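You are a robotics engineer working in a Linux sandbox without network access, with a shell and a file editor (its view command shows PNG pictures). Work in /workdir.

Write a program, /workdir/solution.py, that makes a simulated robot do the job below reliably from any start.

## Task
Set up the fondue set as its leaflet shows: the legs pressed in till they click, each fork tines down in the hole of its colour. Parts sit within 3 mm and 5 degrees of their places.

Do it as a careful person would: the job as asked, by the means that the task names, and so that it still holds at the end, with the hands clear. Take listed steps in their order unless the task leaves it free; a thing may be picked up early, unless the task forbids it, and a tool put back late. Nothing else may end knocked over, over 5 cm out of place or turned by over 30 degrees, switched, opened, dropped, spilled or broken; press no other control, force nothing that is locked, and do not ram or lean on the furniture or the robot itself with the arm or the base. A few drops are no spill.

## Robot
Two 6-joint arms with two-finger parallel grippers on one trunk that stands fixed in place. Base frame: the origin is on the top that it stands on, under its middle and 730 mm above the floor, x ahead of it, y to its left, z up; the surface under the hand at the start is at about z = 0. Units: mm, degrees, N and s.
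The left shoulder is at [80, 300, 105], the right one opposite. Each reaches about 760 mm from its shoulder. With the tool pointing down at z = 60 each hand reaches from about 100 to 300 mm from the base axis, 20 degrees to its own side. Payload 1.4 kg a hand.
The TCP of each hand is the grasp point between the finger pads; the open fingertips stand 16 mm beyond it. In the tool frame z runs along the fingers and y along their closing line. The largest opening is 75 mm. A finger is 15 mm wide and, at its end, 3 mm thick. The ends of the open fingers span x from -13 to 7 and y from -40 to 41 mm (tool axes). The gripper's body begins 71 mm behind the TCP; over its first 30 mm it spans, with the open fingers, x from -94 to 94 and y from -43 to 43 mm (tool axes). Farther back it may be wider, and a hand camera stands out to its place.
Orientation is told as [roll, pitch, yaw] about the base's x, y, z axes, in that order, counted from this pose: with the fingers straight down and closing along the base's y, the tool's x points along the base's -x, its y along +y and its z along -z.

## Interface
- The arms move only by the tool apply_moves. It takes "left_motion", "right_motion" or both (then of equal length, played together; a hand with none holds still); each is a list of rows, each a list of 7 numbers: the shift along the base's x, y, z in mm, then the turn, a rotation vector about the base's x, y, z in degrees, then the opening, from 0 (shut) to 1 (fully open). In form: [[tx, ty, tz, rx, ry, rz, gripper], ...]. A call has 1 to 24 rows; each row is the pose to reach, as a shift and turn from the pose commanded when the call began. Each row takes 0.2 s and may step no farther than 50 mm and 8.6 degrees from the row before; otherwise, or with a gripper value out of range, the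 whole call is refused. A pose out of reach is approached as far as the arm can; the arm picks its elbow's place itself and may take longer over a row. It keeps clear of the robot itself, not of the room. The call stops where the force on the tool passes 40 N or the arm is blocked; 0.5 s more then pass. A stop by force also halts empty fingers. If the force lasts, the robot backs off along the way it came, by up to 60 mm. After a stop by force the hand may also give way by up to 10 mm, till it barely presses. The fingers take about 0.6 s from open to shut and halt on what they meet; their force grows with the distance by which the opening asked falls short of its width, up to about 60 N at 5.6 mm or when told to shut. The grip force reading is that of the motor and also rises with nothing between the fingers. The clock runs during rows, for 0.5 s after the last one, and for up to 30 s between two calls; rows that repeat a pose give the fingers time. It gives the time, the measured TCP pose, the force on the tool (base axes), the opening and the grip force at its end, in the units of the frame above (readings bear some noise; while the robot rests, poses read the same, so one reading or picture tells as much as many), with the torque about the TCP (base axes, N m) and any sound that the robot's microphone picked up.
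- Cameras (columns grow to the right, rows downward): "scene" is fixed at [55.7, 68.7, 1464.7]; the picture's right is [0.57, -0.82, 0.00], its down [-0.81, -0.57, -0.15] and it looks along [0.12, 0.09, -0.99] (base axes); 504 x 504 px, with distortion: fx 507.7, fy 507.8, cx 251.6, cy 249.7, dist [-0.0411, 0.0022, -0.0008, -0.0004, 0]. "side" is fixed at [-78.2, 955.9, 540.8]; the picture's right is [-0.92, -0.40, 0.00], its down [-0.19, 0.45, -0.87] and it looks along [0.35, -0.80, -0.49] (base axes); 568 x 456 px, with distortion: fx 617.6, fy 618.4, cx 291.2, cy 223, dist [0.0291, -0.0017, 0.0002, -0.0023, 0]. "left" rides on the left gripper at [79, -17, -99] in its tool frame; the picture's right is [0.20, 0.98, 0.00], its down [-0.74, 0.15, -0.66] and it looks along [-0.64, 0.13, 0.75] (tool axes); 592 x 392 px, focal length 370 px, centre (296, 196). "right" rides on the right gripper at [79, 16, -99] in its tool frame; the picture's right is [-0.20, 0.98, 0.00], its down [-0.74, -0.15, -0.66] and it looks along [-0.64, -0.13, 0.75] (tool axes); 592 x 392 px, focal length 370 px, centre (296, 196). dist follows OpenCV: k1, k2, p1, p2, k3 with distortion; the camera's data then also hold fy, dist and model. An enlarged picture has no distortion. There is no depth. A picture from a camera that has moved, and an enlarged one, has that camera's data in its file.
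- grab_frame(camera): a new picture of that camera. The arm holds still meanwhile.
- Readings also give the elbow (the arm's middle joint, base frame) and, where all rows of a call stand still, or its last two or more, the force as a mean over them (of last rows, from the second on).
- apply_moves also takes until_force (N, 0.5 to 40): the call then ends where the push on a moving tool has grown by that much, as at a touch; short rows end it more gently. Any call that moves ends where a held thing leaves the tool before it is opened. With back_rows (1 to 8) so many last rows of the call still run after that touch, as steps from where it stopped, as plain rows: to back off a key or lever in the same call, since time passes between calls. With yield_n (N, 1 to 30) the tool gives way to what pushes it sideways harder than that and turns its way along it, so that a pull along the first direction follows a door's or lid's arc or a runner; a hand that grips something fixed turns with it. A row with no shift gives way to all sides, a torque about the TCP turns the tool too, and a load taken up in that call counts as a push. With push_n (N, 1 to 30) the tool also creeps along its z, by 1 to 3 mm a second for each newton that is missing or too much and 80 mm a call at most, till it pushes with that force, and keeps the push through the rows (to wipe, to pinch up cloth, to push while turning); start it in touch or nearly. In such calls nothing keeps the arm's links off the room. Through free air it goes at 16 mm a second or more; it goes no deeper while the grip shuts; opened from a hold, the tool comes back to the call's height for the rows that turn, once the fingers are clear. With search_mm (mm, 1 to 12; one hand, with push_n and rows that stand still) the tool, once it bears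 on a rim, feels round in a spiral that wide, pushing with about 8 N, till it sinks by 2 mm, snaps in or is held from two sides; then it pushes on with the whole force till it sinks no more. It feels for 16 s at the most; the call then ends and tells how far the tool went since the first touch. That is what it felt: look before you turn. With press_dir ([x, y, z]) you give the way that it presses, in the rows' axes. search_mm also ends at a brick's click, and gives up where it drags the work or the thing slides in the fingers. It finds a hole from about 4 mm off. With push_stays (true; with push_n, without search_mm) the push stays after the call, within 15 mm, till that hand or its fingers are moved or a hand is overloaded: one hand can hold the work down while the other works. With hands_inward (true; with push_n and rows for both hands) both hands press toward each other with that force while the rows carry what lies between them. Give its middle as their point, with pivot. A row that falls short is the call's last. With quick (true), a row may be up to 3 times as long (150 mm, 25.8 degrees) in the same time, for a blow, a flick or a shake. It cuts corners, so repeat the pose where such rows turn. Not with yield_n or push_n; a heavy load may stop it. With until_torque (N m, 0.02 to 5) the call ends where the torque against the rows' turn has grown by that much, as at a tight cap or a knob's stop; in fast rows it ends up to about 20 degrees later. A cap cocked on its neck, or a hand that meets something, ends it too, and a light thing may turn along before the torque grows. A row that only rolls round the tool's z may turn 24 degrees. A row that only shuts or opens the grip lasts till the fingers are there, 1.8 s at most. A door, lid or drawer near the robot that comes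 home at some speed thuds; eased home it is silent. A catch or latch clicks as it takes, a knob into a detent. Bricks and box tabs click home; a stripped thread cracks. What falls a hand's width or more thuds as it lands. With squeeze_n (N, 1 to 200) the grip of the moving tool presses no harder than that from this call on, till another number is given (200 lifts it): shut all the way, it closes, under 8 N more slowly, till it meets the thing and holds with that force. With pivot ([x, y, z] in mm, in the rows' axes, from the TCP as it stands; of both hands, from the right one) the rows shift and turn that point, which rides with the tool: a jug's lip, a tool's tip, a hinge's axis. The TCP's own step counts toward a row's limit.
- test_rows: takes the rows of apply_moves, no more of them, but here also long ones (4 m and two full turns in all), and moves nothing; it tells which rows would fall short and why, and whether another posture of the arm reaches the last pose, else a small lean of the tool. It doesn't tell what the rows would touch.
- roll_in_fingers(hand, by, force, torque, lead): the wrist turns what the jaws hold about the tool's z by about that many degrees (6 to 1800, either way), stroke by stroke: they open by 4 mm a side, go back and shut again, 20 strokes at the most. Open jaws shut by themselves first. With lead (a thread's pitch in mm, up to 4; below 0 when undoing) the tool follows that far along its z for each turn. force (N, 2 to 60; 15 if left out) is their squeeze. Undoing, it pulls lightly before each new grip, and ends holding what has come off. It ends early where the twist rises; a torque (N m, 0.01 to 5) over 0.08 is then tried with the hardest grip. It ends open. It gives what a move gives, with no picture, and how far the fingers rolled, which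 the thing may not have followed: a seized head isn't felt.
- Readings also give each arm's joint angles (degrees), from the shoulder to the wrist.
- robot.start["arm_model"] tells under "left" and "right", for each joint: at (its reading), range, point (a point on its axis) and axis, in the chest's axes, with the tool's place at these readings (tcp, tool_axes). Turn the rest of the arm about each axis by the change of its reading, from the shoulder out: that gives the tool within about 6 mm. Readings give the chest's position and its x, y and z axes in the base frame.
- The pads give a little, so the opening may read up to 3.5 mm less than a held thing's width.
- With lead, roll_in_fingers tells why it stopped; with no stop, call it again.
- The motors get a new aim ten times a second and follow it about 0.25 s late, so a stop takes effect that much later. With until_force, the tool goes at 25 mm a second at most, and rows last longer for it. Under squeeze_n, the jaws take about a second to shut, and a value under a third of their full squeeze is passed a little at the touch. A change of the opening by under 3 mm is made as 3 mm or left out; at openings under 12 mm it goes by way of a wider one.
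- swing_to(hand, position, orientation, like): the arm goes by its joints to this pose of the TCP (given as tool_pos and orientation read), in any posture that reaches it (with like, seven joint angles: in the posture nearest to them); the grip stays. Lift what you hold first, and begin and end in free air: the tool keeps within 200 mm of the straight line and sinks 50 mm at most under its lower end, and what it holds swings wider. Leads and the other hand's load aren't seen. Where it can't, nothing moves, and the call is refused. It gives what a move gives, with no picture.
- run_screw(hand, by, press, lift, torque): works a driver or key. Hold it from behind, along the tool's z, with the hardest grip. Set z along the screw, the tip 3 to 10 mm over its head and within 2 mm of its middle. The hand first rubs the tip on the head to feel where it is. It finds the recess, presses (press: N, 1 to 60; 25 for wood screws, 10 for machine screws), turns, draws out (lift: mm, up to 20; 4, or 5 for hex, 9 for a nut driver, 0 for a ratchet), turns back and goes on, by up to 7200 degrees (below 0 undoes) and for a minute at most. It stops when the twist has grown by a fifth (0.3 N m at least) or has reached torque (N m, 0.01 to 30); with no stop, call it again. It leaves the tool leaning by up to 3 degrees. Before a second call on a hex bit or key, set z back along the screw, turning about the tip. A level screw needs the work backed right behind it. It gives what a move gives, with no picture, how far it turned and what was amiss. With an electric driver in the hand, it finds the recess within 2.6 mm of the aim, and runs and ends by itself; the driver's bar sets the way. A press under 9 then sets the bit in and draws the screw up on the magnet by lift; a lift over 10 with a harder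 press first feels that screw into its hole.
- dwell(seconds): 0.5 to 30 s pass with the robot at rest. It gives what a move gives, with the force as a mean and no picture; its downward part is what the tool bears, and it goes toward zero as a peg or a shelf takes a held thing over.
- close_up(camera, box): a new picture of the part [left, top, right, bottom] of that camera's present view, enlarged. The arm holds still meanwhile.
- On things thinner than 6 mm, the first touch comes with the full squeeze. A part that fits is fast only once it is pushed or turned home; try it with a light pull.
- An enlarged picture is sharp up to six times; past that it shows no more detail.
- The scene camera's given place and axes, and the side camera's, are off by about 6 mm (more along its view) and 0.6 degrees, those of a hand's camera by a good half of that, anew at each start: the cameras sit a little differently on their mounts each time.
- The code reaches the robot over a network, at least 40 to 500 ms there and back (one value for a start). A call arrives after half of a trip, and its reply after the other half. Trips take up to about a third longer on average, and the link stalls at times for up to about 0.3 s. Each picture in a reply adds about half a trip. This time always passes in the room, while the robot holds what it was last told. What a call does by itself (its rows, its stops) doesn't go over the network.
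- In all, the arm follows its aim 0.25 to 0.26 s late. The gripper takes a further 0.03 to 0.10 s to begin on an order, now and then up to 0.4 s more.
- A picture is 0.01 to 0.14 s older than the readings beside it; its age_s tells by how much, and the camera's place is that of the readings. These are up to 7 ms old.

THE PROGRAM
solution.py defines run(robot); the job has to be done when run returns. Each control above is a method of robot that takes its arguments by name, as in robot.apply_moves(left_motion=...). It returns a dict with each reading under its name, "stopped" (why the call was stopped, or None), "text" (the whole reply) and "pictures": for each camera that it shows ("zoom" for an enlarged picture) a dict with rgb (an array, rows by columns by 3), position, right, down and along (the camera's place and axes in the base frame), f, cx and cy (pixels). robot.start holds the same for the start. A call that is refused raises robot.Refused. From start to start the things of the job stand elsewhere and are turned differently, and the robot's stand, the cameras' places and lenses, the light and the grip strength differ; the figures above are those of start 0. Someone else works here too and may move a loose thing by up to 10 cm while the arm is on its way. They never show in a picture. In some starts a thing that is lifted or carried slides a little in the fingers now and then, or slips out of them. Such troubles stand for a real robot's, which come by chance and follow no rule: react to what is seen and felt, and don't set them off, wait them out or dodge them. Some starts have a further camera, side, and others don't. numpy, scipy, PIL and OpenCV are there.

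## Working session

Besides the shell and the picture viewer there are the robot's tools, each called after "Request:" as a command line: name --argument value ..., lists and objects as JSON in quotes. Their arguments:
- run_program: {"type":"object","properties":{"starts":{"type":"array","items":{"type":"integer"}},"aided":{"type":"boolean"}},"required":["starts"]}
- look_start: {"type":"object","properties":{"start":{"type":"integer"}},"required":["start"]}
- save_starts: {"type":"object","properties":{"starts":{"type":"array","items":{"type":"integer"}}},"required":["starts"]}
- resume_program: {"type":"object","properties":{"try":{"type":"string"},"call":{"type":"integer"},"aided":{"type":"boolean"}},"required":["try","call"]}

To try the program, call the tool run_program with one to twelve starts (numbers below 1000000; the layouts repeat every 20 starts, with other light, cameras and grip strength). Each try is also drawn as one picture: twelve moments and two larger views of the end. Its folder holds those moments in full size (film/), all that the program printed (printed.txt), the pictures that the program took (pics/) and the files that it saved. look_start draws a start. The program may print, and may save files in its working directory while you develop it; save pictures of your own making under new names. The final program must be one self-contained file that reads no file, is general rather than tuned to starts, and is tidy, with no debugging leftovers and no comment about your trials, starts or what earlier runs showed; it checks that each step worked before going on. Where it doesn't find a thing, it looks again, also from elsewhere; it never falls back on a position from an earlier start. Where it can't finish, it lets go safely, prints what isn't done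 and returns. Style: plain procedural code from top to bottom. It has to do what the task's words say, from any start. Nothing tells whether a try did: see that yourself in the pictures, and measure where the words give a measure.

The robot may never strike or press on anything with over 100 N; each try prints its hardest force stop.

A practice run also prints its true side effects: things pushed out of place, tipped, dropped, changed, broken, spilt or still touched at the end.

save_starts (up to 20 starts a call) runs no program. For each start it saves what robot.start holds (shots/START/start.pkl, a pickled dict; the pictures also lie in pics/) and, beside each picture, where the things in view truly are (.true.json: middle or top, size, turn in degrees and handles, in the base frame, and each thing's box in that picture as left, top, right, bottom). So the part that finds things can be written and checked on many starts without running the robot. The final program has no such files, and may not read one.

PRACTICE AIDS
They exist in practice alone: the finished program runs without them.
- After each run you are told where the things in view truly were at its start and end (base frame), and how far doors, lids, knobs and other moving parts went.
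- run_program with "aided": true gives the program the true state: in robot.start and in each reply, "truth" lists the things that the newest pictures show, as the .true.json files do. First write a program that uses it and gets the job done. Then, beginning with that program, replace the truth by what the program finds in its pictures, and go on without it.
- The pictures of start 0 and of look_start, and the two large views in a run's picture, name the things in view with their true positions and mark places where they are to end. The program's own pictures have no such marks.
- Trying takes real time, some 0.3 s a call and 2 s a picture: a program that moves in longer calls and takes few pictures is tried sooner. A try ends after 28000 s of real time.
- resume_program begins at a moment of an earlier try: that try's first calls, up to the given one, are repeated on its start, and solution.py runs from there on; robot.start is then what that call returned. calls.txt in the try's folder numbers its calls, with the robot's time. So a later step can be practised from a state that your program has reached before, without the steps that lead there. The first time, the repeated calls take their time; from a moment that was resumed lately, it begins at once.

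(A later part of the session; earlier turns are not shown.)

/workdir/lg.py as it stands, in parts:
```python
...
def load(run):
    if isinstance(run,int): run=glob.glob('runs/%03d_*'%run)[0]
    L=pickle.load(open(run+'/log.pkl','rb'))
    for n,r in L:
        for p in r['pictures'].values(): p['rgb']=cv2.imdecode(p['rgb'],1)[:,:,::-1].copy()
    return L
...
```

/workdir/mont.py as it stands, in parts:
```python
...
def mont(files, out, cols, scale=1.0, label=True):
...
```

```bash
cd /workdir && cat src/b_vision.py && cat e1.py && cat src/z_dev.py && cat rl.py mont.py
```

```text
# ------------------------------------------------------------------ pictures

def make_view(picture, pose, hidden=()):
    """A picture with its camera's true pose; `hidden` lists convex things in front, as points."""
    view = {'rgb': cv2.GaussianBlur(picture['rgb'].astype(np.float32), (0, 0), 0.7), 'pose': pose, 'slopes': {},
            'f': np.array([picture['f'], picture.get('fy', picture['f'])]),
            'centre': np.array([picture['cx'], picture['cy']]), 'dist': picture.get('dist'),
            'clear': np.ones(picture['rgb'].shape[:2], np.uint8)}
    view['clear'][:3] = view['clear'][-3:] = view['clear'][:, :3] = view['clear'][:, -3:] = 0
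    return hiding(view, hidden)


def hiding(view, things):
    clear = view['clear'].copy()
    for points in things:
        local = carry(inverse(view['pose']), points)
        local = local[local[:, 2] > 15]
        if len(local) > 2:
            cv2.fillConvexPoly(clear, cv2.convexHull(np.clip(to_pixels(view, local), -20000, 20000).astype(np.int32)), 0)
    return dict(view, clear=clear)


def to_pixels(view, local):
    flat = local[..., :2] / np.maximum(local[..., 2:], 1)
    if view['dist'] is not None:
        k1, k2, p1, p2, k3 = view['dist']
        x, y, r2 = flat[..., 0], flat[..., 1], np.minimum((flat ** 2).sum(-1), 2)
        flat = flat * (1 + k1 * r2 + k2 * r2 ** 2 + k3 * r2 ** 3)[..., None] + np.stack(
            [2 * p1 * x * y + p2 * (r2 + 2 * x * x), p1 * (r2 + 2 * y * y) + 2 * p2 * x * y], -1)
    return view['centre'] + view['f'] * flat


def project(view, points, pose=np.eye(4)):
    return to_pixels(view, carry(inverse(view['pose']) @ pose, points))


def pick_pixels(image, pixels):
    x = np.clip(np.rint(pixels[..., 0]), 0, image.shape[1] - 1).astype(int)
    y = np.clip(np.rint(pixels[..., 1]), 0, image.shape[0] - 1).astype(int)
    return image[y, x]


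def pixels_per_mm(view, place):
    return view['f'][0] / max(length(place - view['pose'][:3, 3]), 1)


# An outline is a table with a row for each edge point: place, tangent, outward direction, and the
# colour by which its inside exceeds its outside (ANY: just some change of colour).
ANY, LIGHT, DARK = np.zeros(3), np.ones(3) / 3 ** 0.5, -np.ones(3) / 3 ** 0.5
BLUE, GREEN, YELLOW, RED = unit(np.array([[-1, 0, 1], [-1, 1, 0], [0.4, 0.6, -1], [1, -1, 0]], float))


def round_edge(radius, z, tint, count=40, at=(0, 0), inward=False):
    out = circle(1, 0, count)
    return np.c_[out * radius + [*at, z], np.cross(UP, out), -out if inward else out, np.tile(tint, (count, 1))]


def straight_edge(a, b, out, tint, count=12):
    a, b = np.array(a, float), np.array(b, float)
    return np.c_[np.linspace(a, b, count), np.tile([*unit(b - a), *out, *tint], (count, 1))]


def half(edge, eye, near):
    """The part of a round edge that faces the eye, or that faces away."""
    facing = (edge[:, 6:9] * unit((eye - edge[:, :3]) * [1, 1, 0])).sum(1)
    return edge[facing > 0.1] if near else edge[facing < -0.1]


def flanks(radius, low, high, eye, tint, count=8):
    """The two sides of an upright cylinder as the eye sees them."""
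    if length(eye[:2]) < radius * 1.5:
        return np.zeros((0, 12))
    spread = np.degrees(np.arccos(radius / length(eye[:2])))
    outs = about('z', heading(eye) + np.array([spread, -spread]))[:, :3, 0]
    return np.vstack([straight_edge(out * radius + UP * low, out * radius + UP * high, out, tint, count) for out in outs])


def outline_in(view, shape, pose):
    """The visible rows of a shape's outline, with their pixels and outward normals in the picture."""
    edges = shape(carry(inverse(pose), [view['pose'][:3, 3]])[0])
    pixels = project(view, edges[:, :3], pose)
    along, out = (project(view, edges[:, :3] + 0.1 * edges[:, k:k + 3], pose) - pixels for k in (3, 6))
    normals = unit(along[:, ::-1] * [1, -1])
    normals *= np.where((normals * out).sum(1) < 0, -1, 1)[:, None]
    return edges, pixels, normals


def best_match(view, shape, poses, step):
    """How well the outline matches the picture's edges (0 to 1) at each of some poses about `step` mm apart."""
    middle = poses[len(poses) // 2]
    blur = max(round(0.6 * step * pixels_per_mm(view, middle[:3, 3]) * 2) / 2, 0.5)
    if blur not in view['slopes']:
        soft = cv2.GaussianBlur(np.log(view['rgb'] + 25), (0, 0), blur)
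        slopes = -np.stack(np.gradient(soft, axis=(1, 0)), -1) * (blur + 0.7)
        view['slopes'][blur] = slopes / (np.sqrt((slopes ** 2).sum((2, 3), keepdims=True)) + 0.035)
    edges = shape(carry(inverse(middle), [view['pose'][:3, 3]])[0])
    plain, scores = length(edges[:, 9:]) == 0, []
    for part in np.array_split(poses, len(poses) // 1500 + 1):
        pixels = project(view, edges[:, :3], part)
        along, out = (project(view, edges[:, :3] + 0.1 * edges[:, k:k + 3], part) - pixels for k in (3, 6))
        along = unit(along).astype(np.float32)
        normals = along[..., ::-1] * np.float32([1, -1])
        normals *= np.sign((normals * out).sum(-1))[..., None]
        slopes = pick_pixels(view['slopes'][blur], pixels)
        across, lengthwise = (np.einsum('pnck,pnk->pnc', slopes, v) for v in (normals, along))
        fits = np.where(plain, length(across), (across * edges[:, 9:]).sum(-1) * 1.2) - length(lengthwise)
        seen = pick_pixels(view['clear'], pixels)
        scores.append((np.maximum(fits, -0.2) * seen).sum(1) / np.maximum(seen.sum(1), 0.7 * len(edges)))
    return np.concatenate(scores)


def nearest_edges(view, edges, pixels, normals, reach):
    """For each outline point the offset to the best edge along its normal, and whether there is one."""
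    steps = np.arange(-reach - 1.5, reach + 1.51, 0.5)
    spots = pixels[:, None] + normals[:, None] * steps[:, None]
    colours = np.stack([map_coordinates(view['rgb'][..., c], [spots[..., 1], spots[..., 0]], order=1, mode='nearest')
                        for c in range(3)], -1)
    change, tints = colours[:, :-2] - colours[:, 2:], edges[:, None, 9:]
    strength = np.where(length(tints) == 0, length(change), (change * tints).sum(-1))
    before, here, after, steps = strength[:, :-2], strength[:, 1:-1], strength[:, 2:], steps[2:-2]
    peaks = (here >= before) & (here > after) & (here > 4)
    best = np.argmax(peaks * np.sqrt(np.abs(here)) * np.exp(-(steps / reach) ** 2), 1)
    before, here, after, found = (v[np.arange(len(edges)), best] for v in (before, here, after, peaks))
    return steps[best] + 0.25 * np.clip((before - after) / (before - 2 * here + after - 1e-9), -1, 1), found


def fit_outline(views, shape, guess, spread, reach=3.0, start=None):
    """Fit a shape's outline to the edges in some views.

    `spread` is how far the pose may be from `guess` (mm and degrees in its own axes), `reach` how far
    off the outline may be at first (mm). Returns the pose, the share of visible points that lie on an
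    edge, and how well the pictures fix each of the six numbers, as an information matrix."""
    spread = np.maximum(np.array(spread, float), 1e-3)
    six = np.zeros(6) if start is None else six_of(inverse(guess) @ start)
    trials = np.vstack([np.zeros(6), np.eye(6) * 0.02])
    for share in (1, 0.7, 0.5, 0.35, 0.25, 0.18, 0.1):
        rows, gaps, scales, visible = [], [], [], 0
        for view in views:
            pose = guess @ nudge(six)
            edges, pixels, normals = outline_in(view, shape, pose)
            seen = pick_pixels(view['clear'], pixels) > 0
            edges, pixels, normals, visible = edges[seen], pixels[seen], normals[seen], visible + seen.sum()
            scale = pixels_per_mm(view, pose[:3, 3])
            span = round(max(reach * share * scale, 1.5) * 2) / 2
            offsets, found = nearest_edges(view, edges, pixels, normals, span)
            moved = project(view, edges[found, :3], guess @ nudge(six + trials))
            rows.append(((moved[1:] - moved[0]) * normals[found]).sum(-1).T / 0.02)
            gaps.append(offsets[found])
            scales.append(np.full(found.sum(), max(span / 4, 0.12 * scale)))
        scales = np.concatenate(scales)
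        rows, gaps, step = np.vstack(rows) / scales[:, None], np.concatenate(gaps) / scales, np.zeros(6)
        for width in (3, 2, 1.5, 1, 1, 1):
            weights = 0.3 / (1 + ((gaps - rows @ step) / width) ** 2) ** 2
            information = rows.T @ (rows * weights[:, None])
            step = np.linalg.solve(information + np.diag(spread ** -2), rows.T @ (weights * gaps) - six / spread ** 2)
        six = six + step
    quality = (np.abs(gaps - rows @ step) < 1.7).sum() / max(visible, 25)
    mark('fit', [(v.get('id'), outline_in(v, shape, guess @ nudge(six))[1], pick_pixels(v['clear'], outline_in(v, shape, guess @ nudge(six))[1]), outline_in(v, shape, guess)[1], shape.__name__, quality) for v in views])  # dbg
    return guess @ nudge(six), quality, information


def take_picture(robot, camera, box=None):
    if box is None:
        return robot.grab_frame(camera=camera)['pictures'][camera]
    return robot.close_up(camera=camera, box=[int(v) for v in box])['pictures']['zoom']


def zoom_box(robot, camera, pose, points):
    """The part of a camera's picture that holds these points, or None if that is nearly all of it."""
    picture = robot.start['pictures'][camera]
    size = np.array(picture['rgb'].shape[1::-1])
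    pixels = np.clip(project(make_view(picture, pose), points), 0, size)
    share = max((np.ptp(pixels, axis=0) / size).max(), 1 / 6)
    if share > 0.85:
        return None
    corner = np.clip((pixels.min(0) + pixels.max(0) - share * size) / 2, 0, size * (1 - share))
    return [*corner, *(corner + share * size)]


def hand_view(arm, points=None):
    """A picture from the hand's camera, enlarged round `points` if they are given."""
    robot, hand = arm['robot'], arm['hand']
    box = None if points is None else zoom_box(robot, hand, tool_now(arm) @ hand_camera(arm), points)
    picture = take_picture(robot, hand, box)
    arm['reading'] = read_camera(picture) @ inverse(arm['camera'])
    tool = tool_now(arm)
    view = make_view(picture, tool @ hand_camera(arm), [carry(tool, part) for part in finger_hulls(arm)])
    view['id'] = DEV['n']  # dbg
    return dict(view, tool=tool, angles=angles_now(arm))

def finger_hulls(arm):
    w = arm['reply'][arm['hand'] + '_width'] / 2
    return [np.array([[x, s * (w + y), z] for x, y, z in ((8, -1, 17), (-5, -1, 17), (8, 4, 17), (-5, 4, 17), (9, -1, -60), (9, 24, -60), (-45, -1, -60), (-45, 24, -60))]) for s in (1, -1)]
SOCKETS = circle(58, 41.3, 3)
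HOLES = np.array([[x, -117, 80] for x in (-54, -18, 18, 54)], float)
def base_shape(eye):
    return np.vstack([round_edge(31.67, 34.4, LIGHT, 50)] + [round_edge(12.63, 41.3, LIGHT, 24, s[:2]) for s in SOCKETS] + [round_edge(12.33, 80, t, 24, h[:2]) for h, t in zip(HOLES, (BLUE, GREEN, YELLOW, RED))])
def tilt(yaw, pitch=0, roll=0): return about('z', yaw) @ about('y', -pitch) @ about('x', roll) @ DOWN
def jmove(arm, tool):
    q = motor_angles(arm, tool); assert joint_room(arm, q) > 0, q
    play(arm, paced(arm, np.linspace(backward(arm, arm['command']), q, 40), 35)); settle(arm, tool, 0.6)
def calibrate(arm, base):
    sights = []
    for k, (yaw, pitch, roll, dist) in enumerate([(0, 5, 0, 240), (50, 10, 0, 250), (100, 10, 0, 230), (-50, 10, 0, 250), (-100, 10, 0, 230), (0, 25, 0, 300), (0, 8, -25, 230), (0, 20, 15, 230), (0, 0, 0, 190)]):
        for extra_pitch in (0, 5, 10, 15, 20, 25):
            R = about('z', heading(base[:3, 3] - arm['foot'])) @ about('y', -pitch - extra_pitch) @ about('x', roll) @ about('z', yaw) @ DOWN
            C = R @ hand_camera(arm); d = C[:3, :3] @ unit(np.array([0, -0.2, 1]))
            tool = frame(base[:3, 3] + [0, -35, 45] - d * dist - C[:3, 3]) @ R
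            tool[2, 3] = max(tool[2, 3], 125)
            if joint_room(arm, motor_angles(arm, tool)) > 3: break
        else: continue
        jmove(arm, tool); view = hand_view(arm); guess = base
        if k < 3:
            c = view['pose'] @ frame(turn=grid(np.arange(-9, 9.1, .6), np.arange(-9, 9.1, .6), np.arange(-8, 8.1, 2))) @ inverse(view['pose']) @ base
            guess = c[best_match(view, base_shape, c, 2.5).argmax()]
        pose, quality, info = fit_outline([view], base_shape, guess, [10] * 3 + [4] * 3, 5)
        pose, quality, info = fit_outline([view], base_shape, pose, [10] * 3 + [4] * 3, 2)
        note('cal', k, quality, six_of(inverse(base) @ pose))
        sights.append((view['angles'], inverse(view['pose']) @ pose, np.linalg.cholesky(np.linalg.inv(np.linalg.inv(info) + np.diag([.4, .4, .3, .1, .1, .1]) ** 2)).T))
        def misses(fit):
            return np.array([w @ six_of(inverse(base) @ true_tool(arm, q, fit) @ hand_camera(arm, fit) @ seen) for q, seen, w in sights])
        arm['fit'] = least_squares(lambda f: np.r_[misses(f).ravel(), f / FIT_SPREAD], arm['fit']).x
    note('fit', arm['fit'], misses(arm['fit']).std(0))
def side_zoom(robot, cam, place, size):
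    take_picture(robot, cam, zoom_box(robot, cam, read_camera(robot.start['pictures'][cam]), grid([-size, size], [-size, size], [-size, size]) + place))
def truth(name): return [t for t in DEV.get('truth', []) if t['name'] == name]
def run(robot):
    th = {t['name']: t for t in robot.start['truth']}
    base = frame(np.array([434 - 4, 190 + 22, 0.]))
    arm = describe_arm(robot, 'left'); other = describe_arm(robot, 'right')
    arm['camera'][:3, 3] = [79, -16.4, -100.3]
    for i in range(6):
        r = robot.dwell(seconds=0.5); note('dwell', r['left_tool_pos'], r['left_orientation'], r['left_contact_force'])
    glide(arm, frame([200, 480, 190]) @ tilt(0, 15), 25)
    calibrate(arm, base)
    for i in range(6):
        r = robot.dwell(seconds=0.5); note('dwell', r['left_tool_pos'], r['left_orientation'], r['left_contact_force'])
    mark('fit_arm', arm['fit'])
    side_zoom(robot, 'side', [434, 190, 40], 70)
    for yaw, op in ((20, 75), (-70, 75), (-70, 20)):
        jmove(arm, frame([330, 330, 150]) @ tilt(yaw, 5)); set_opening(arm, op)
        side_zoom(robot, 'side', tool_now(arm)[:3, 3] + [0, 0, 50], 65); mark('tool', tool_now(arm)); hand_view(arm)
    set_opening(arm, 75)
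    jmove(arm, frame([415, 150, 130]) @ tilt(0, 10))
    v = hand_view(arm); hand_view(arm, grid([-45, 45], [-60, 60], [0]) + [572, 130, 30])
    hand_view(arm, grid([-25, 25], [-45, 45], [0]) + [572, 205, 30])
    jmove(arm, frame([440, 200, 180]) @ tilt(0, 20))
    hand_view(arm, grid([-25, 25], [-45, 45], [0]) + [615, 230, 110])
    hand_view(arm, grid([-25, 25], [-45, 45], [0]) + [615, 140, 110])
    # ring
    R = tilt(-40, 30); ring = np.array([475, -55, 18.]); p = ring + R[:3, 1] * 49 + [0, 0, 11]
    jmove(arm, frame(p + [0, 0, 110]) @ R); hand_view(arm, circle(60, 20) + ring * [1, 1, 0])
    jmove(arm, frame([350, 15, 140]) @ tilt(-20, 5)); hand_view(arm, grid([350, 405], [-5, 35], [27]))
    hand_view(arm)


# ---- development harness
import pickle as _pickle, traceback as _tb
np.set_printoptions(precision=2, suppress=True, linewidth=200)
DEV = {'log': [], 'notes': [], 'marks': [], 'n': 0}
def note(*a):
    s = ' '.join(('%.2f' % x) if isinstance(x, (float, np.floating)) else str(x) for x in a)
    DEV['notes'].append('[%d] %s' % (DEV['n'], s))
    if DEV.get('echo'): print(DEV['notes'][-1])
def extra(reply):
    return ' | '.join(l for l in reply['text'].split('\n') if not l.startswith(('left_', 'right_', 'chest', 'clock', 'left joints', 'right joints', 'truth')))[:400]
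def mark(name, data):
    DEV['marks'].append((DEV['n'], name, data))
class Spy:
    def __init__(s, robot):
        s.robot, s.start, s.Refused = robot, robot.start, robot.Refused
        s.keep('start', {}, robot.start)
    def keep(s, name, kw, r):
        r = dict(r)
        r['pictures'] = {c: {k: (cv2.imencode('.png', v[:, :, ::-1])[1] if k == 'rgb' else v) for k, v in p.items()} for c, p in r.get('pictures', {}).items()}
        r['kw'] = kw
        DEV['log'].append((name, r))
    def __getattr__(s, name):
        def call(**kw):
            r = getattr(s.robot, name)(**kw)
            DEV['n'] += 1
            s.keep(name, kw, r)
            if 'truth' in r: DEV['truth'] = r['truth']
            return r
        return call
_run = run
def run(robot):
    try:
        _run(Spy(robot))
    except Exception:
        t = _tb.format_exc(); print(t[-900:]); note(t)
    if not DEV.get('replay'):
        _pickle.dump(DEV['log'], open('log.pkl', 'wb'))
        _pickle.dump(DEV['marks'], open('marks.pkl', 'wb'))
        open('notes.txt', 'w').write('\n'.join(DEV['notes']) + '\n')
import pickle,cv2,glob,numpy as np,sys
from mont import mont
exec(open('src/a_core.py').read());exec(open('src/b_vision.py').read())
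np.set_printoptions(precision=2,suppress=True,linewidth=200)
DEV={'n':0}
def mark(*a):pass
def note(*a):pass
def rundir(r):
    if isinstance(r,str) and r.startswith('runs'): return r
    r=str(r).split('_');return sorted(glob.glob('runs/%03d_start%s'%(int(r[0]),r[1] if len(r)>1 else '*')))[0]
class Run:
    def __init__(s,r):
        s.d=rundir(r);s.log=pickle.load(open(s.d+'/log.pkl','rb'));s.marks=pickle.load(open(s.d+'/marks.pkl','rb'))
    def pic(s,n,cam=None):
        P=s.log[n][1]['pictures'];p=dict(P[cam] if cam else list(P.values())[0]);p['rgb']=cv2.imdecode(p['rgb'],1)[:,:,::-1].copy();return p
    def im(s,n): return s.pic(n)['rgb'][:,:,::-1].copy()
    def ids(s): return [(i,r['kw'].get('camera')) for i,(n,r) in enumerate(s.log) if i and r['pictures']]
def dots(im,uv,col=(0,255,255),s=1,r=1.0):
    for u in np.reshape(uv,(-1,2)):
        if np.all(np.abs(u)<5000): cv2.circle(im,(int(round(((u[0]+.5)*s-.5)*16)),int(round(((u[1]+.5)*s-.5)*16))),int(16*r),col,-1,cv2.LINE_AA,4)
import sys, cv2, numpy as np
def mont(files, out, cols, scale=1.0, label=True):
    ims=[cv2.imread(f) if isinstance(f,str) else f for f in files]
    ims=[cv2.resize(i,None,fx=scale,fy=scale,interpolation=cv2.INTER_AREA if scale<1 else cv2.INTER_CUBIC) for i in ims]
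    h=max(i.shape[0] for i in ims); w=max(i.shape[1] for i in ims)
    rows=(len(ims)+cols-1)//cols
    M=np.zeros((rows*h,cols*w,3),np.uint8)
    for k,i in enumerate(ims):
        r,c=divmod(k,cols)
        M[r*h:r*h+i.shape[0],c*w:c*w+i.shape[1]]=i
        if label:
            t=files[k] if isinstance(files[k],str) else str(k)
            cv2.putText(M,t[-24:],(c*w+3,r*h+12),0,0.4,(0,255,255),1)
    cv2.imwrite(out,M)
if __name__=='__main__':
    mont(sys.argv[4:],sys.argv[1],int(sys.argv[2]),float(sys.argv[3]))
```

View /workdir/start0/pics/000_scene.png

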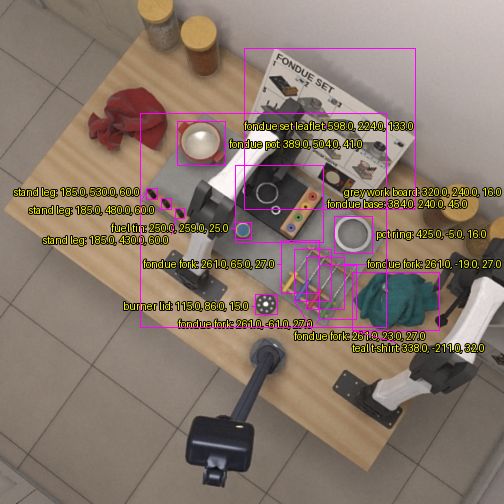

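```bash
cd /workdir && ls v | head -80; ls runs; ls shots/0 shots/0/pics; python3 -c "
import json
t=json.load(open('shots/0/pics/'+sorted(__import__('os').listdir('shots/0/pics'))[-1]))
print(json.dumps(t)[:2500])"; ls runs/006_start7; cat runs/006_start7/notes.txt | cut -c1-220 | head -30
```

```text
a.png
b.png
left.png
right.png
002_start7
003_start7
004_start7
005_start0
005_start1
006_start7
shots/0:
pics
start.pkl

shots/0/pics:
000_left.json
000_left.png
000_left.true.json
000_right.json
000_right.png
000_right.true.json
000_scene.json
000_scene.png
000_scene.true.json
000_side.json
000_side.png
000_side.true.json
{"time_s": 0.0, "things": [{"name": "burner cup", "centre": [216.0, 369.0, 24.0], "size": [52.0, 52.0, 28.0], "yaw": -105.0, "tilt": 0, "foot_top_z": [10.0, 38.0], "box": [245, 296, 285, 335]}, {"name": "fuel tin", "centre": [250.0, 259.0, 25.0], "size": [43.0, 43.0, 30.0], "yaw": 123.0, "tilt": 0, "foot_top_z": [10.0, 40.0], "box": [261, 252, 290, 284]}, {"name": "burner lid", "centre": [115.0, 86.0, 15.0], "size": [60.0, 60.0, 30.0], "yaw": -47.0, "tilt": 0, "foot_top_z": [0.0, 30.0], "box": [406, 232, 411, 244]}, {"name": "pot ring", "centre": [425.0, -5.0, 16.0], "size": [108.0, 108.0, 12.0], "yaw": -90.0, "tilt": 0, "foot_top_z": [10.0, 22.0], "box": [222, 169, 278, 192]}, {"name": "fondue pot", "centre": [389.0, 504.0, 41.0], "size": [158.0, 117.0, 62.0], "yaw": -96.0, "tilt": 0, "foot_top_z": [10.0, 73.0], "box": [28, 283, 142, 378]}, {"name": "fondue fork", "centre": [261.0, -19.0, 27.0], "size": [13.0, 10.0, 178.0], "yaw": -90.0, "tilt": 90, "foot_top_z": [22.0, 32.0], "box": [288, 181, 323, 189]}, {"name": "fondue fork", "centre": [261.0, 65.0, 27.0], "size": [13.0, 10.0, 178.0], "yaw": -90.0, "tilt": 90, "foot_top_z": [22.0, 32.0], "box": [276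, 201, 336, 217]}, {"name": "fondue fork", "centre": [261.0, -61.0, 27.0], "size": [13.0, 10.0, 178.0], "yaw": -90.0, "tilt": 90, "foot_top_z": [22.0, 32.0], "box": [297, 173, 385, 192]}, {"name": "fondue fork", "centre": [261.0, 23.0, 27.0], "size": [13.0, 10.0, 178.0], "yaw": -90.0, "tilt": 90, "foot_top_z": [22.0, 32.0], "box": [279, 190, 329, 201]}, {"name": "stand leg", "centre": [185.0, 530.0, 60.0], "size": [16.0, 16.0, 95.0], "yaw": -90.0, "tilt": 0, "foot_top_z": [12.0, 107.0], "box": [217, 347, 235, 407]}, {"name": "stand leg", "centre": [185.0, 480.0, 60.0], "size": [16.0, 16.0, 95.0], "yaw": -90.0, "tilt": 0, "foot_top_z": [12.0, 107.0], "box": [238, 320, 255, 377]}, {"name": "stand leg", "centre": [185.0, 430.0, 60.0], "size": [16.0, 16.0, 95.0], "yaw": -90.0, "tilt": 0, "foot_top_z": [12.0, 107.0], "box": [258, 295, 273, 350]}, {"name": "fondue base", "centre": [384.0, 240.0, 45.0], "size": [230.0, 160.0, 70.0], "yaw": -90.0, "tilt": 0, "foot_top_z": [10.0, 80.0], "box": [118, 178, 279, 302]}, {"name": "teal t-shirt", "centre": [338.0, -211.0, 32.0], "corners": [[237.0, -160.0, 4.0], [385.0, -328.0, 8.0], [437.0, -255.0, 2.0], [267.0, -111.0, 4.0]], "top_z": 111.0, "own_corners": [[259.0, -215.0, 1.0], [331.0, -207.0, 1.0], [387.0, -309.0, 1.0], [283.0, -134.0, 1.0]], "lies_open": 0.2, "neck":
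calls.txt
film
film.png
log.pkl
marks.pkl
notes.txt
pics
printed.txt
solution.py
[1] dwell [184.3, 529.7, 131.9] [0.5, 0.2, 0.3] [-0.5, 0.1, -0.9]
[2] dwell [184.3, 529.7, 131.9] [0.5, 0.2, 0.3] [-0.1, -0.4, -1.0]
[3] dwell [184.3, 529.7, 131.9] [0.5, 0.2, 0.3] [-0.2, -0.7, 0.1]
[4] dwell [184.3, 529.7, 131.9] [0.5, 0.2, 0.3] [0.1, 0.6, 0.6]
[5] dwell [184.3, 529.7, 131.9] [0.5, 0.2, 0.3] [-0.2, 0.4, -0.2]
[6] dwell [184.3, 529.7, 131.9] [0.5, 0.2, 0.3] [-0.5, -0.2, -0.9]
[7] play left 5 8.30 at [200.3 480.1 189.2] lag [ 0.3  0.1 -0.8] F [-0.9, 1.5, -2.6] w 75.00 0.00  
[8] play left 14 11.70 at [382.7 180.2 150.9] lag [-0.17 -0.1   1.33] F [-6.3, 2.0, -3.4] w 75.00 0.10  
[9] play left 2 12.70 at [382.6 180.3 148.4] lag [-0.27 -0.   -1.17] F [3.2, -1.5, 2.0] w 75.00 0.00  
[10] play left 2 13.70 at [383.2 180.5 149.9] lag [0.33 0.2  0.33] F [-1.8, 1.8, -1.6] w 75.00 0.00  
[11] cal 0 0.97 [-11.52   2.4   -5.46  -1.82   3.04   3.75]
[12] play left 11 17.80 at [382.41 150.6  156.05] lag [ 0.43  0.84 -0.56] F [2.4, -1.1, 1.8] w 75.00 0.10  
[13] play left 2 18.80 at [382.66 149.6  155.95] lag [ 0.73 -0.16 -0.56] F [-2.2, 0.4, -1.8] w 75.00 0.10  
[14] play left 2 19.90 at [381.37 149.11 156.58] lag [-0.57 -0.66  0.04] F [3.5, -1.1, 1.5] w 75.00 0.10  
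[15] play left 2 20.90 at [381.46 150.16 157.7 ] lag [-0.47  0.34  1.24] F [-3.1, 0.4, -1.1] w 75.00 0.10  
[16] play left 2 21.90 at [382.66 150.03 156.31] lag [ 0.73  0.24 -0.16] F [-2.2, 1.0, -1.1] w 75.00 0.10  
[17] cal 1 0.97 [ 0.25  1.4  -0.33 -0.14  0.36  0.24]
[18] play left 10 25.70 at [418.33 149.41 144.51] lag [-0.02 -0.39 -0.48] F [1.8, -0.4, 0.8] w 75.00 0.00  
[19] play left 2 26.80 at [418.53 149.92 144.41] lag [ 0.18  0.11 -0.58] F [0.3, 0.2, 1.0] w 75.00 0.00  
[20] play left 2 27.80 at [418.4  150.45 145.16] lag [0.08 0.61 0.22] F [1.7, -0.8, -0.2] w 75.00 0.10  
[21] play left 2 28.80 at [418.33 149.92 145.02] lag [-0.02  0.11  0.02] F [4.0, -1.7, 2.1] w 75.00 0.10  
[22] cal 2 0.97 [ 0.58 -2.42  0.69 -0.16 -0.15 -0.04]
[23] play left 24 35.50 at [375.12 208.76 151.11] lag [0.07 0.15 0.53] F [-1.2, 0.5, -2.7] w 75.00 0.00  
[24] play left 4 36.90 at [384.58 214.86 154.47] lag [-0.16 -0.26  0.19] F [5.3, -1.6, 2.3] w 75.00 0.10  
[25] cal 3 1.00 [ 0.25 -0.57 -0.12  0.18 -0.32 -0.  ]
[26] play left 10 39.90 at [420.18 211.69 143.  ] lag [ 0.04 -0.8   0.85] F [3.1, 0.6, 2.3] w 75.00 0.10  
[27] play left 2 40.90 at [419.76 212.73 141.32] lag [-0.36  0.2  -0.85] F [2.6, -1.5, 1.0] w 75.00 0.00  
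[28] play left 2 42.00 at [420.55 212.42 142.66] lag [ 0.44 -0.1   0.45] F [-1.2, 0.9, -2.2] w 75.00 0.10  
[29] play left 2 43.00 at [420.45 212.63 142.25] lag [0.34 0.1  0.05] F [2.4, -0.8, -0.3] w 75.00 0.10  
[30] cal 4 0.98 [ 0.35  1.06 -0.5  -0.15  0.17 -0.01]
```

```bash
cd /workdir && ls runs/006_start7/pics | grep png | tr '\n' ' '; ls runs/002_start7/pics | grep png| tr '\n' ' '; ls runs/003_start7/pics | grep png| tr '\n' ' '; ls runs/004_start7/pics | grep png| tr '\n' ' '; python3 mont.py v/a.png 3 0.75 $(ls runs/006_start7/pics/*.png | tail -9)
```

```text
000_left.png 000_right.png 000_scene.png 000_side.png 013_left.png 020_left.png 026_left.png 030_left.png 036_left.png 043_left.png 048_left.png 052_left.png 059_left.png 067_zoom.png 073_zoom.png 074_left.png 078_zoom.png 079_left.png 082_zoom.png 083_left.png 092_left.png 093_zoom.png 094_zoom.png 101_zoom.png 102_zoom.png 000_left.png 000_right.png 000_scene.png 000_side.png 001_zoom.png 002_zoom.png 003_zoom.png 004_zoom.png 005_zoom.png 006_zoom.png 007_zoom.png 008_zoom.png 009_zoom.png 010_zoom.png 011_zoom.png 000_left.png 000_right.png 000_scene.png 000_side.png 000_left.png 000_right.png 000_scene.png 000_side.png 001_zoom.png 002_zoom.png 003_zoom.png 004_zoom.png 005_zoom.png 006_zoom.png 007_zoom.png 008_zoom.png 009_zoom.png 010_zoom.png 014_left.png 016_left.png 018_left.png 021_left.png 023_left.png 026_left.png 028_left.png 030_left.png 033_left.png 035_left.png 037_left.png 040_left.png 
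```

View /workdir/v/a.png

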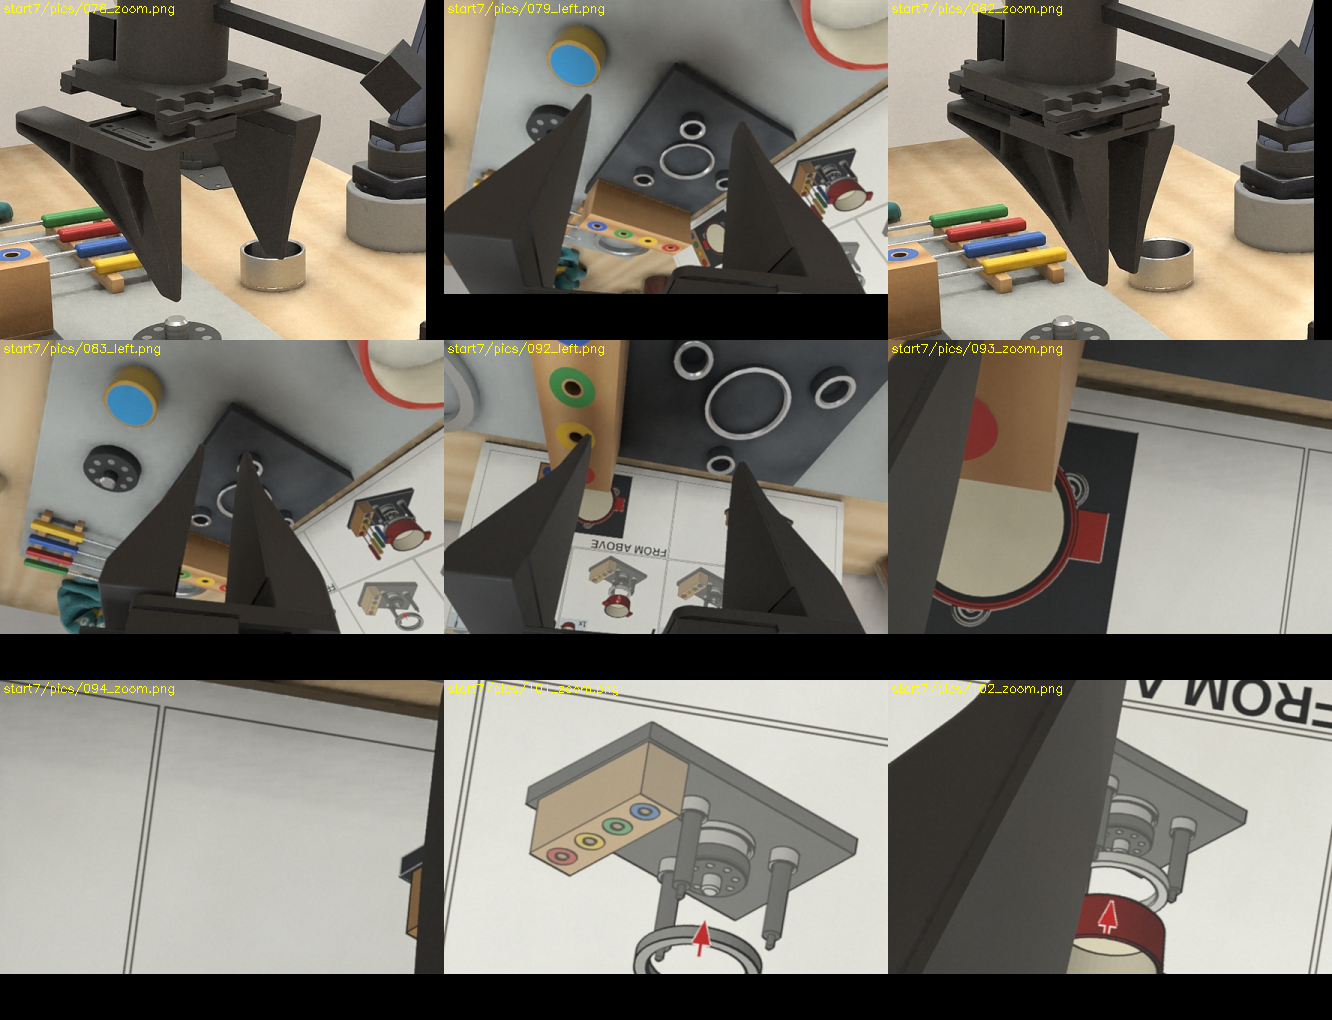

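```bash
cd /workdir && python3 mont.py v/a.png 3 0.8 $(ls runs/004_start7/pics/*left.png | tail -12) && python3 - <<'E'
import json,glob,numpy as np
for s in range(20):
    T={}
    for f in glob.glob(f'shots/{s}/pics/*.true.json'):
        for t in json.load(open(f))['things']: T[t['name']]=t
    b=T['fondue base']['centre']; ax=np.array([60,300 if b[1]>0 else -300])
    print(s,b[:2],' '.join('%s r%d az%d t%d'%(n.split()[1],np.hypot(*(np.array(T[n]['centre'][:2])-ax)),np.degrees(np.arctan2(*(np.array(T[n]['centre'][:2])-ax)[::-1])),T[n]['tilt']) for n in ('burner cup','fuel tin','burner lid','pot ring','fondue pot') if n in T), T['fondue pot']['yaw'])
E
```

```text
0 [384.0, 240.0] cup r170 az23 t0 tin r194 az-12 t0 lid r220 az-75 t0 ring r475 az-39 t0 pot r387 az31 t0 -96.0
1 [434.0, -160.0] cup r311 az41 t0 tin r92 az18 t0 lid r108 az-26 t0 ring r428 az-14 t0 pot r514 az48 t0 17.0
2 [384.0, 240.0] cup r190 az7 t0 tin r162 az-70 t0 lid r234 az-39 t0 ring r475 az-39 t0 pot r317 az32 t0 20.0
3 [384.0, 290.0] cup r222 az27 t0 tin r157 az10 t0 lid r137 az-38 t0 ring r445 az-34 t0 pot r408 az37 t0 -127.0
4 [384.0, 290.0] cup r190 az-36 t0 tin r182 az-79 t0 lid r184 az1 t0 ring r445 az-34 t0 pot r337 az43 t0 58.0
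5 [384.0, 290.0] cup r217 az25 t0 tin r160 az-1 t0 lid r138 az-37 t0 ring r445 az-34 t0 pot r373 az35 t0 0.0
6 [434.0, 240.0] cup r233 az15 t0 tin r181 az-49 t0 lid r220 az-9 t0 ring r515 az-36 t0 pot r391 az24 t0 0.0Traceback (most recent call last):
  File "<stdin>", line 6, in <module>
KeyError: 'fondue base'
```

View /workdir/v/a.png

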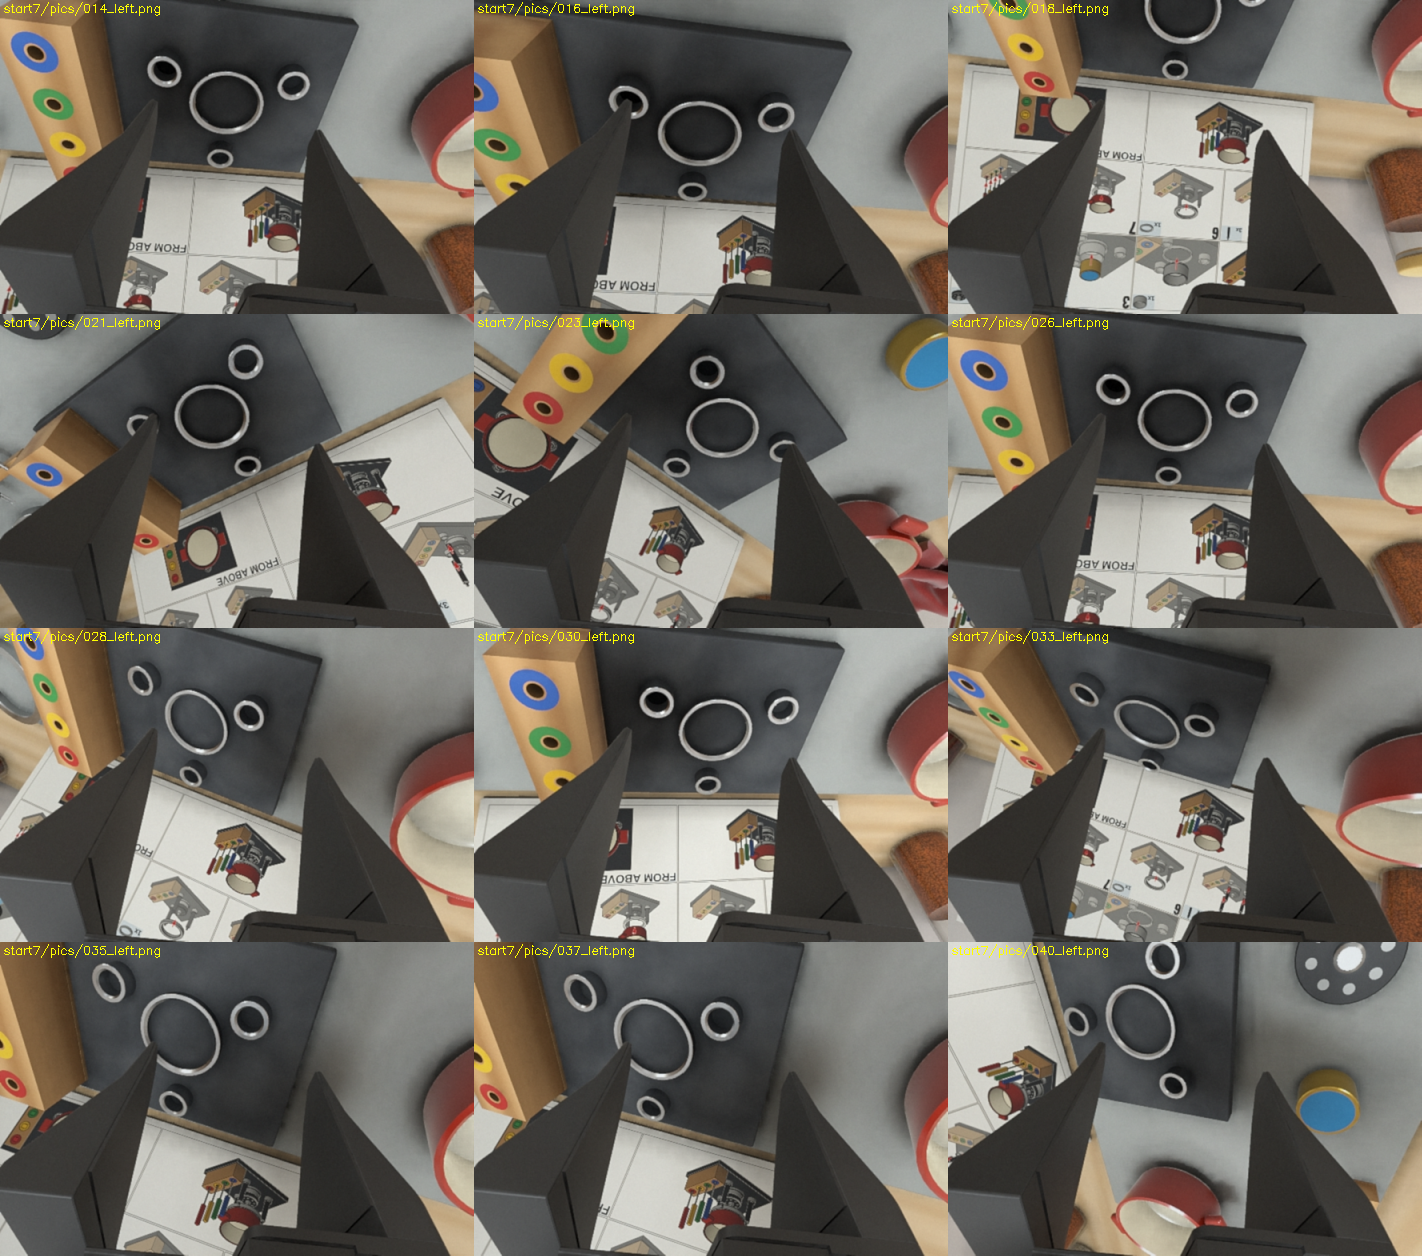

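```bash
cd /workdir && cat > lay.py <<'E'
import json,glob,numpy as np,pickle
def layout(s):
    T={};legs={};forks={}
    for f in glob.glob(f'shots/{s}/pics/*.true.json'):
        for t in json.load(open(f))['things']: T[t['name']]=t
    b=np.array(T['grey work board']['centre'][:2]) if 'grey work board' in T else np.array(T['fondue base']['centre'][:2])-[64,0]
    T['board']=b
    return T
if __name__=='__main__':
  for s in range(20):
    T=layout(s);b=T['board']+[64,0]; ax=np.array([60,300 if b[1]>0 else -300])
    print(s,b[:2],' '.join('%s r%d az%d t%d|'%(n.split()[1],np.hypot(*(np.array(T[n]['centre'][:2])-ax)),np.degrees(np.arctan2(*(np.array(T[n]['centre'][:2])-ax)[::-1])),T[n]['tilt']) if n in T else 'NO '+n for n in ('burner cup','fuel tin','burner lid','pot ring','fondue pot')), T['fondue pot']['yaw'])
E
python3 lay.py; python3 - <<'E'
import pickle
s=pickle.load(open('/workdir/shots/1/start.pkl','rb'))
print(s.keys()); print(s['arm_model']['right'])
E
python3 -c "
import cv2
a=cv2.imread('/workdir/shots/1/pics/000_scene.png');b=cv2.imread('/workdir/shots/1/pics/000_side.png')
from mont import mont
mont([a]+([b] if b is not None else []),'/workdir/v/a.png',2,1.4)"
```

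```text
0 [384. 240.] cup r170 az23 t0| tin r194 az-12 t0| lid r220 az-75 t0| ring r475 az-39 t0| pot r387 az31 t0| -96.0
1 [ 434. -160.] cup r311 az41 t0| tin r92 az18 t0| lid r108 az-26 t0| ring r428 az-14 t0| pot r514 az48 t0| 17.0
2 [384. 240.] cup r190 az7 t0| tin r162 az-70 t0| lid r234 az-39 t0| ring r475 az-39 t0| pot r317 az32 t0| 20.0
3 [384. 290.] cup r222 az27 t0| tin r157 az10 t0| lid r137 az-38 t0| ring r445 az-34 t0| pot r408 az37 t0| -127.0
4 [384. 290.] cup r190 az-36 t0| tin r182 az-79 t0| lid r184 az1 t0| ring r445 az-34 t0| pot r337 az43 t0| 58.0
5 [384. 290.] cup r217 az25 t0| tin r160 az-1 t0| lid r138 az-37 t0| ring r445 az-34 t0| pot r373 az35 t0| 0.0
6 [434. 240.] cup r233 az15 t0| tin r181 az-49 t0| lid r220 az-9 t0| ring r515 az-36 t0| pot r391 az24 t0| 0.0
dict_keys(['stopped', 'text', 'clock', 'left_tool_pos', 'left_orientation', 'left_contact_force', 'left_moment', 'left_width', 'left_grasp_force', 'left_joint angles', 'left_elbow', 'right_tool_pos', 'right_orientation', 'right_contact_force', 'right_moment', 'right_width', 'right_grasp_force', 'right_joint angles', 'right_elbow', 'chest position', 'chest axes', 'pictures', 'arm_model'])
{'at': [0.2, 24.88, 0.0, 72.88, 81.81, 89.82, 0.24], 'range': [[-148.0, 173.0], [-88.0, 118.0], [0.0, 0.0], [2.0, 175.0], [-88.0, 88.0], [2.0, 178.0], [-118.0, 118.0]], 'point': [[60.0, -300.0, -40.9], [80.0, -299.9, 0.0], [80.0, -299.9, 0.0], [191.1, -299.5, 239.5], [441.9, -298.7, 265.9], [482.0, -298.6, 192.2], [442.7, -298.6, 156.6]], 'axis': [[0.0, 0.0, 1.0], [-0.0034, 1.0, 0.0], [0.0, 0.0, 0.0], [-0.0034, 1.0, 0.0], [-0.0034, 1.0, 0.0], [-1.0, -0.0034, -0.0074], [0.0074, 0.0031, -1.0]], 'slides': [False, False, False, False, False, False, False], 'tcp': [399.7, -298.1, 25.3], 'tool_axes': [[-1.0, 0.0009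, -0.0074], [0.0008, 1.0, 0.0031], [0.0074, 0.0031, -1.0]]}Traceback (most recent call last):
  File "/workdir/lay.py", line 11, in <module>
    T=layout(s);b=T['board']+[64,0]; ax=np.array([60,300 if b[1]>0 else -300])
  File "/workdir/lay.py", line 6, in layout
    b=np.array(T['grey work board']['centre'][:2]) if 'grey work board' in T else np.array(T['fondue base']['centre'][:2])-[64,0]
                                                                                           ~^^^^^^^^^^^^^^^
KeyError: 'fondue base'
```

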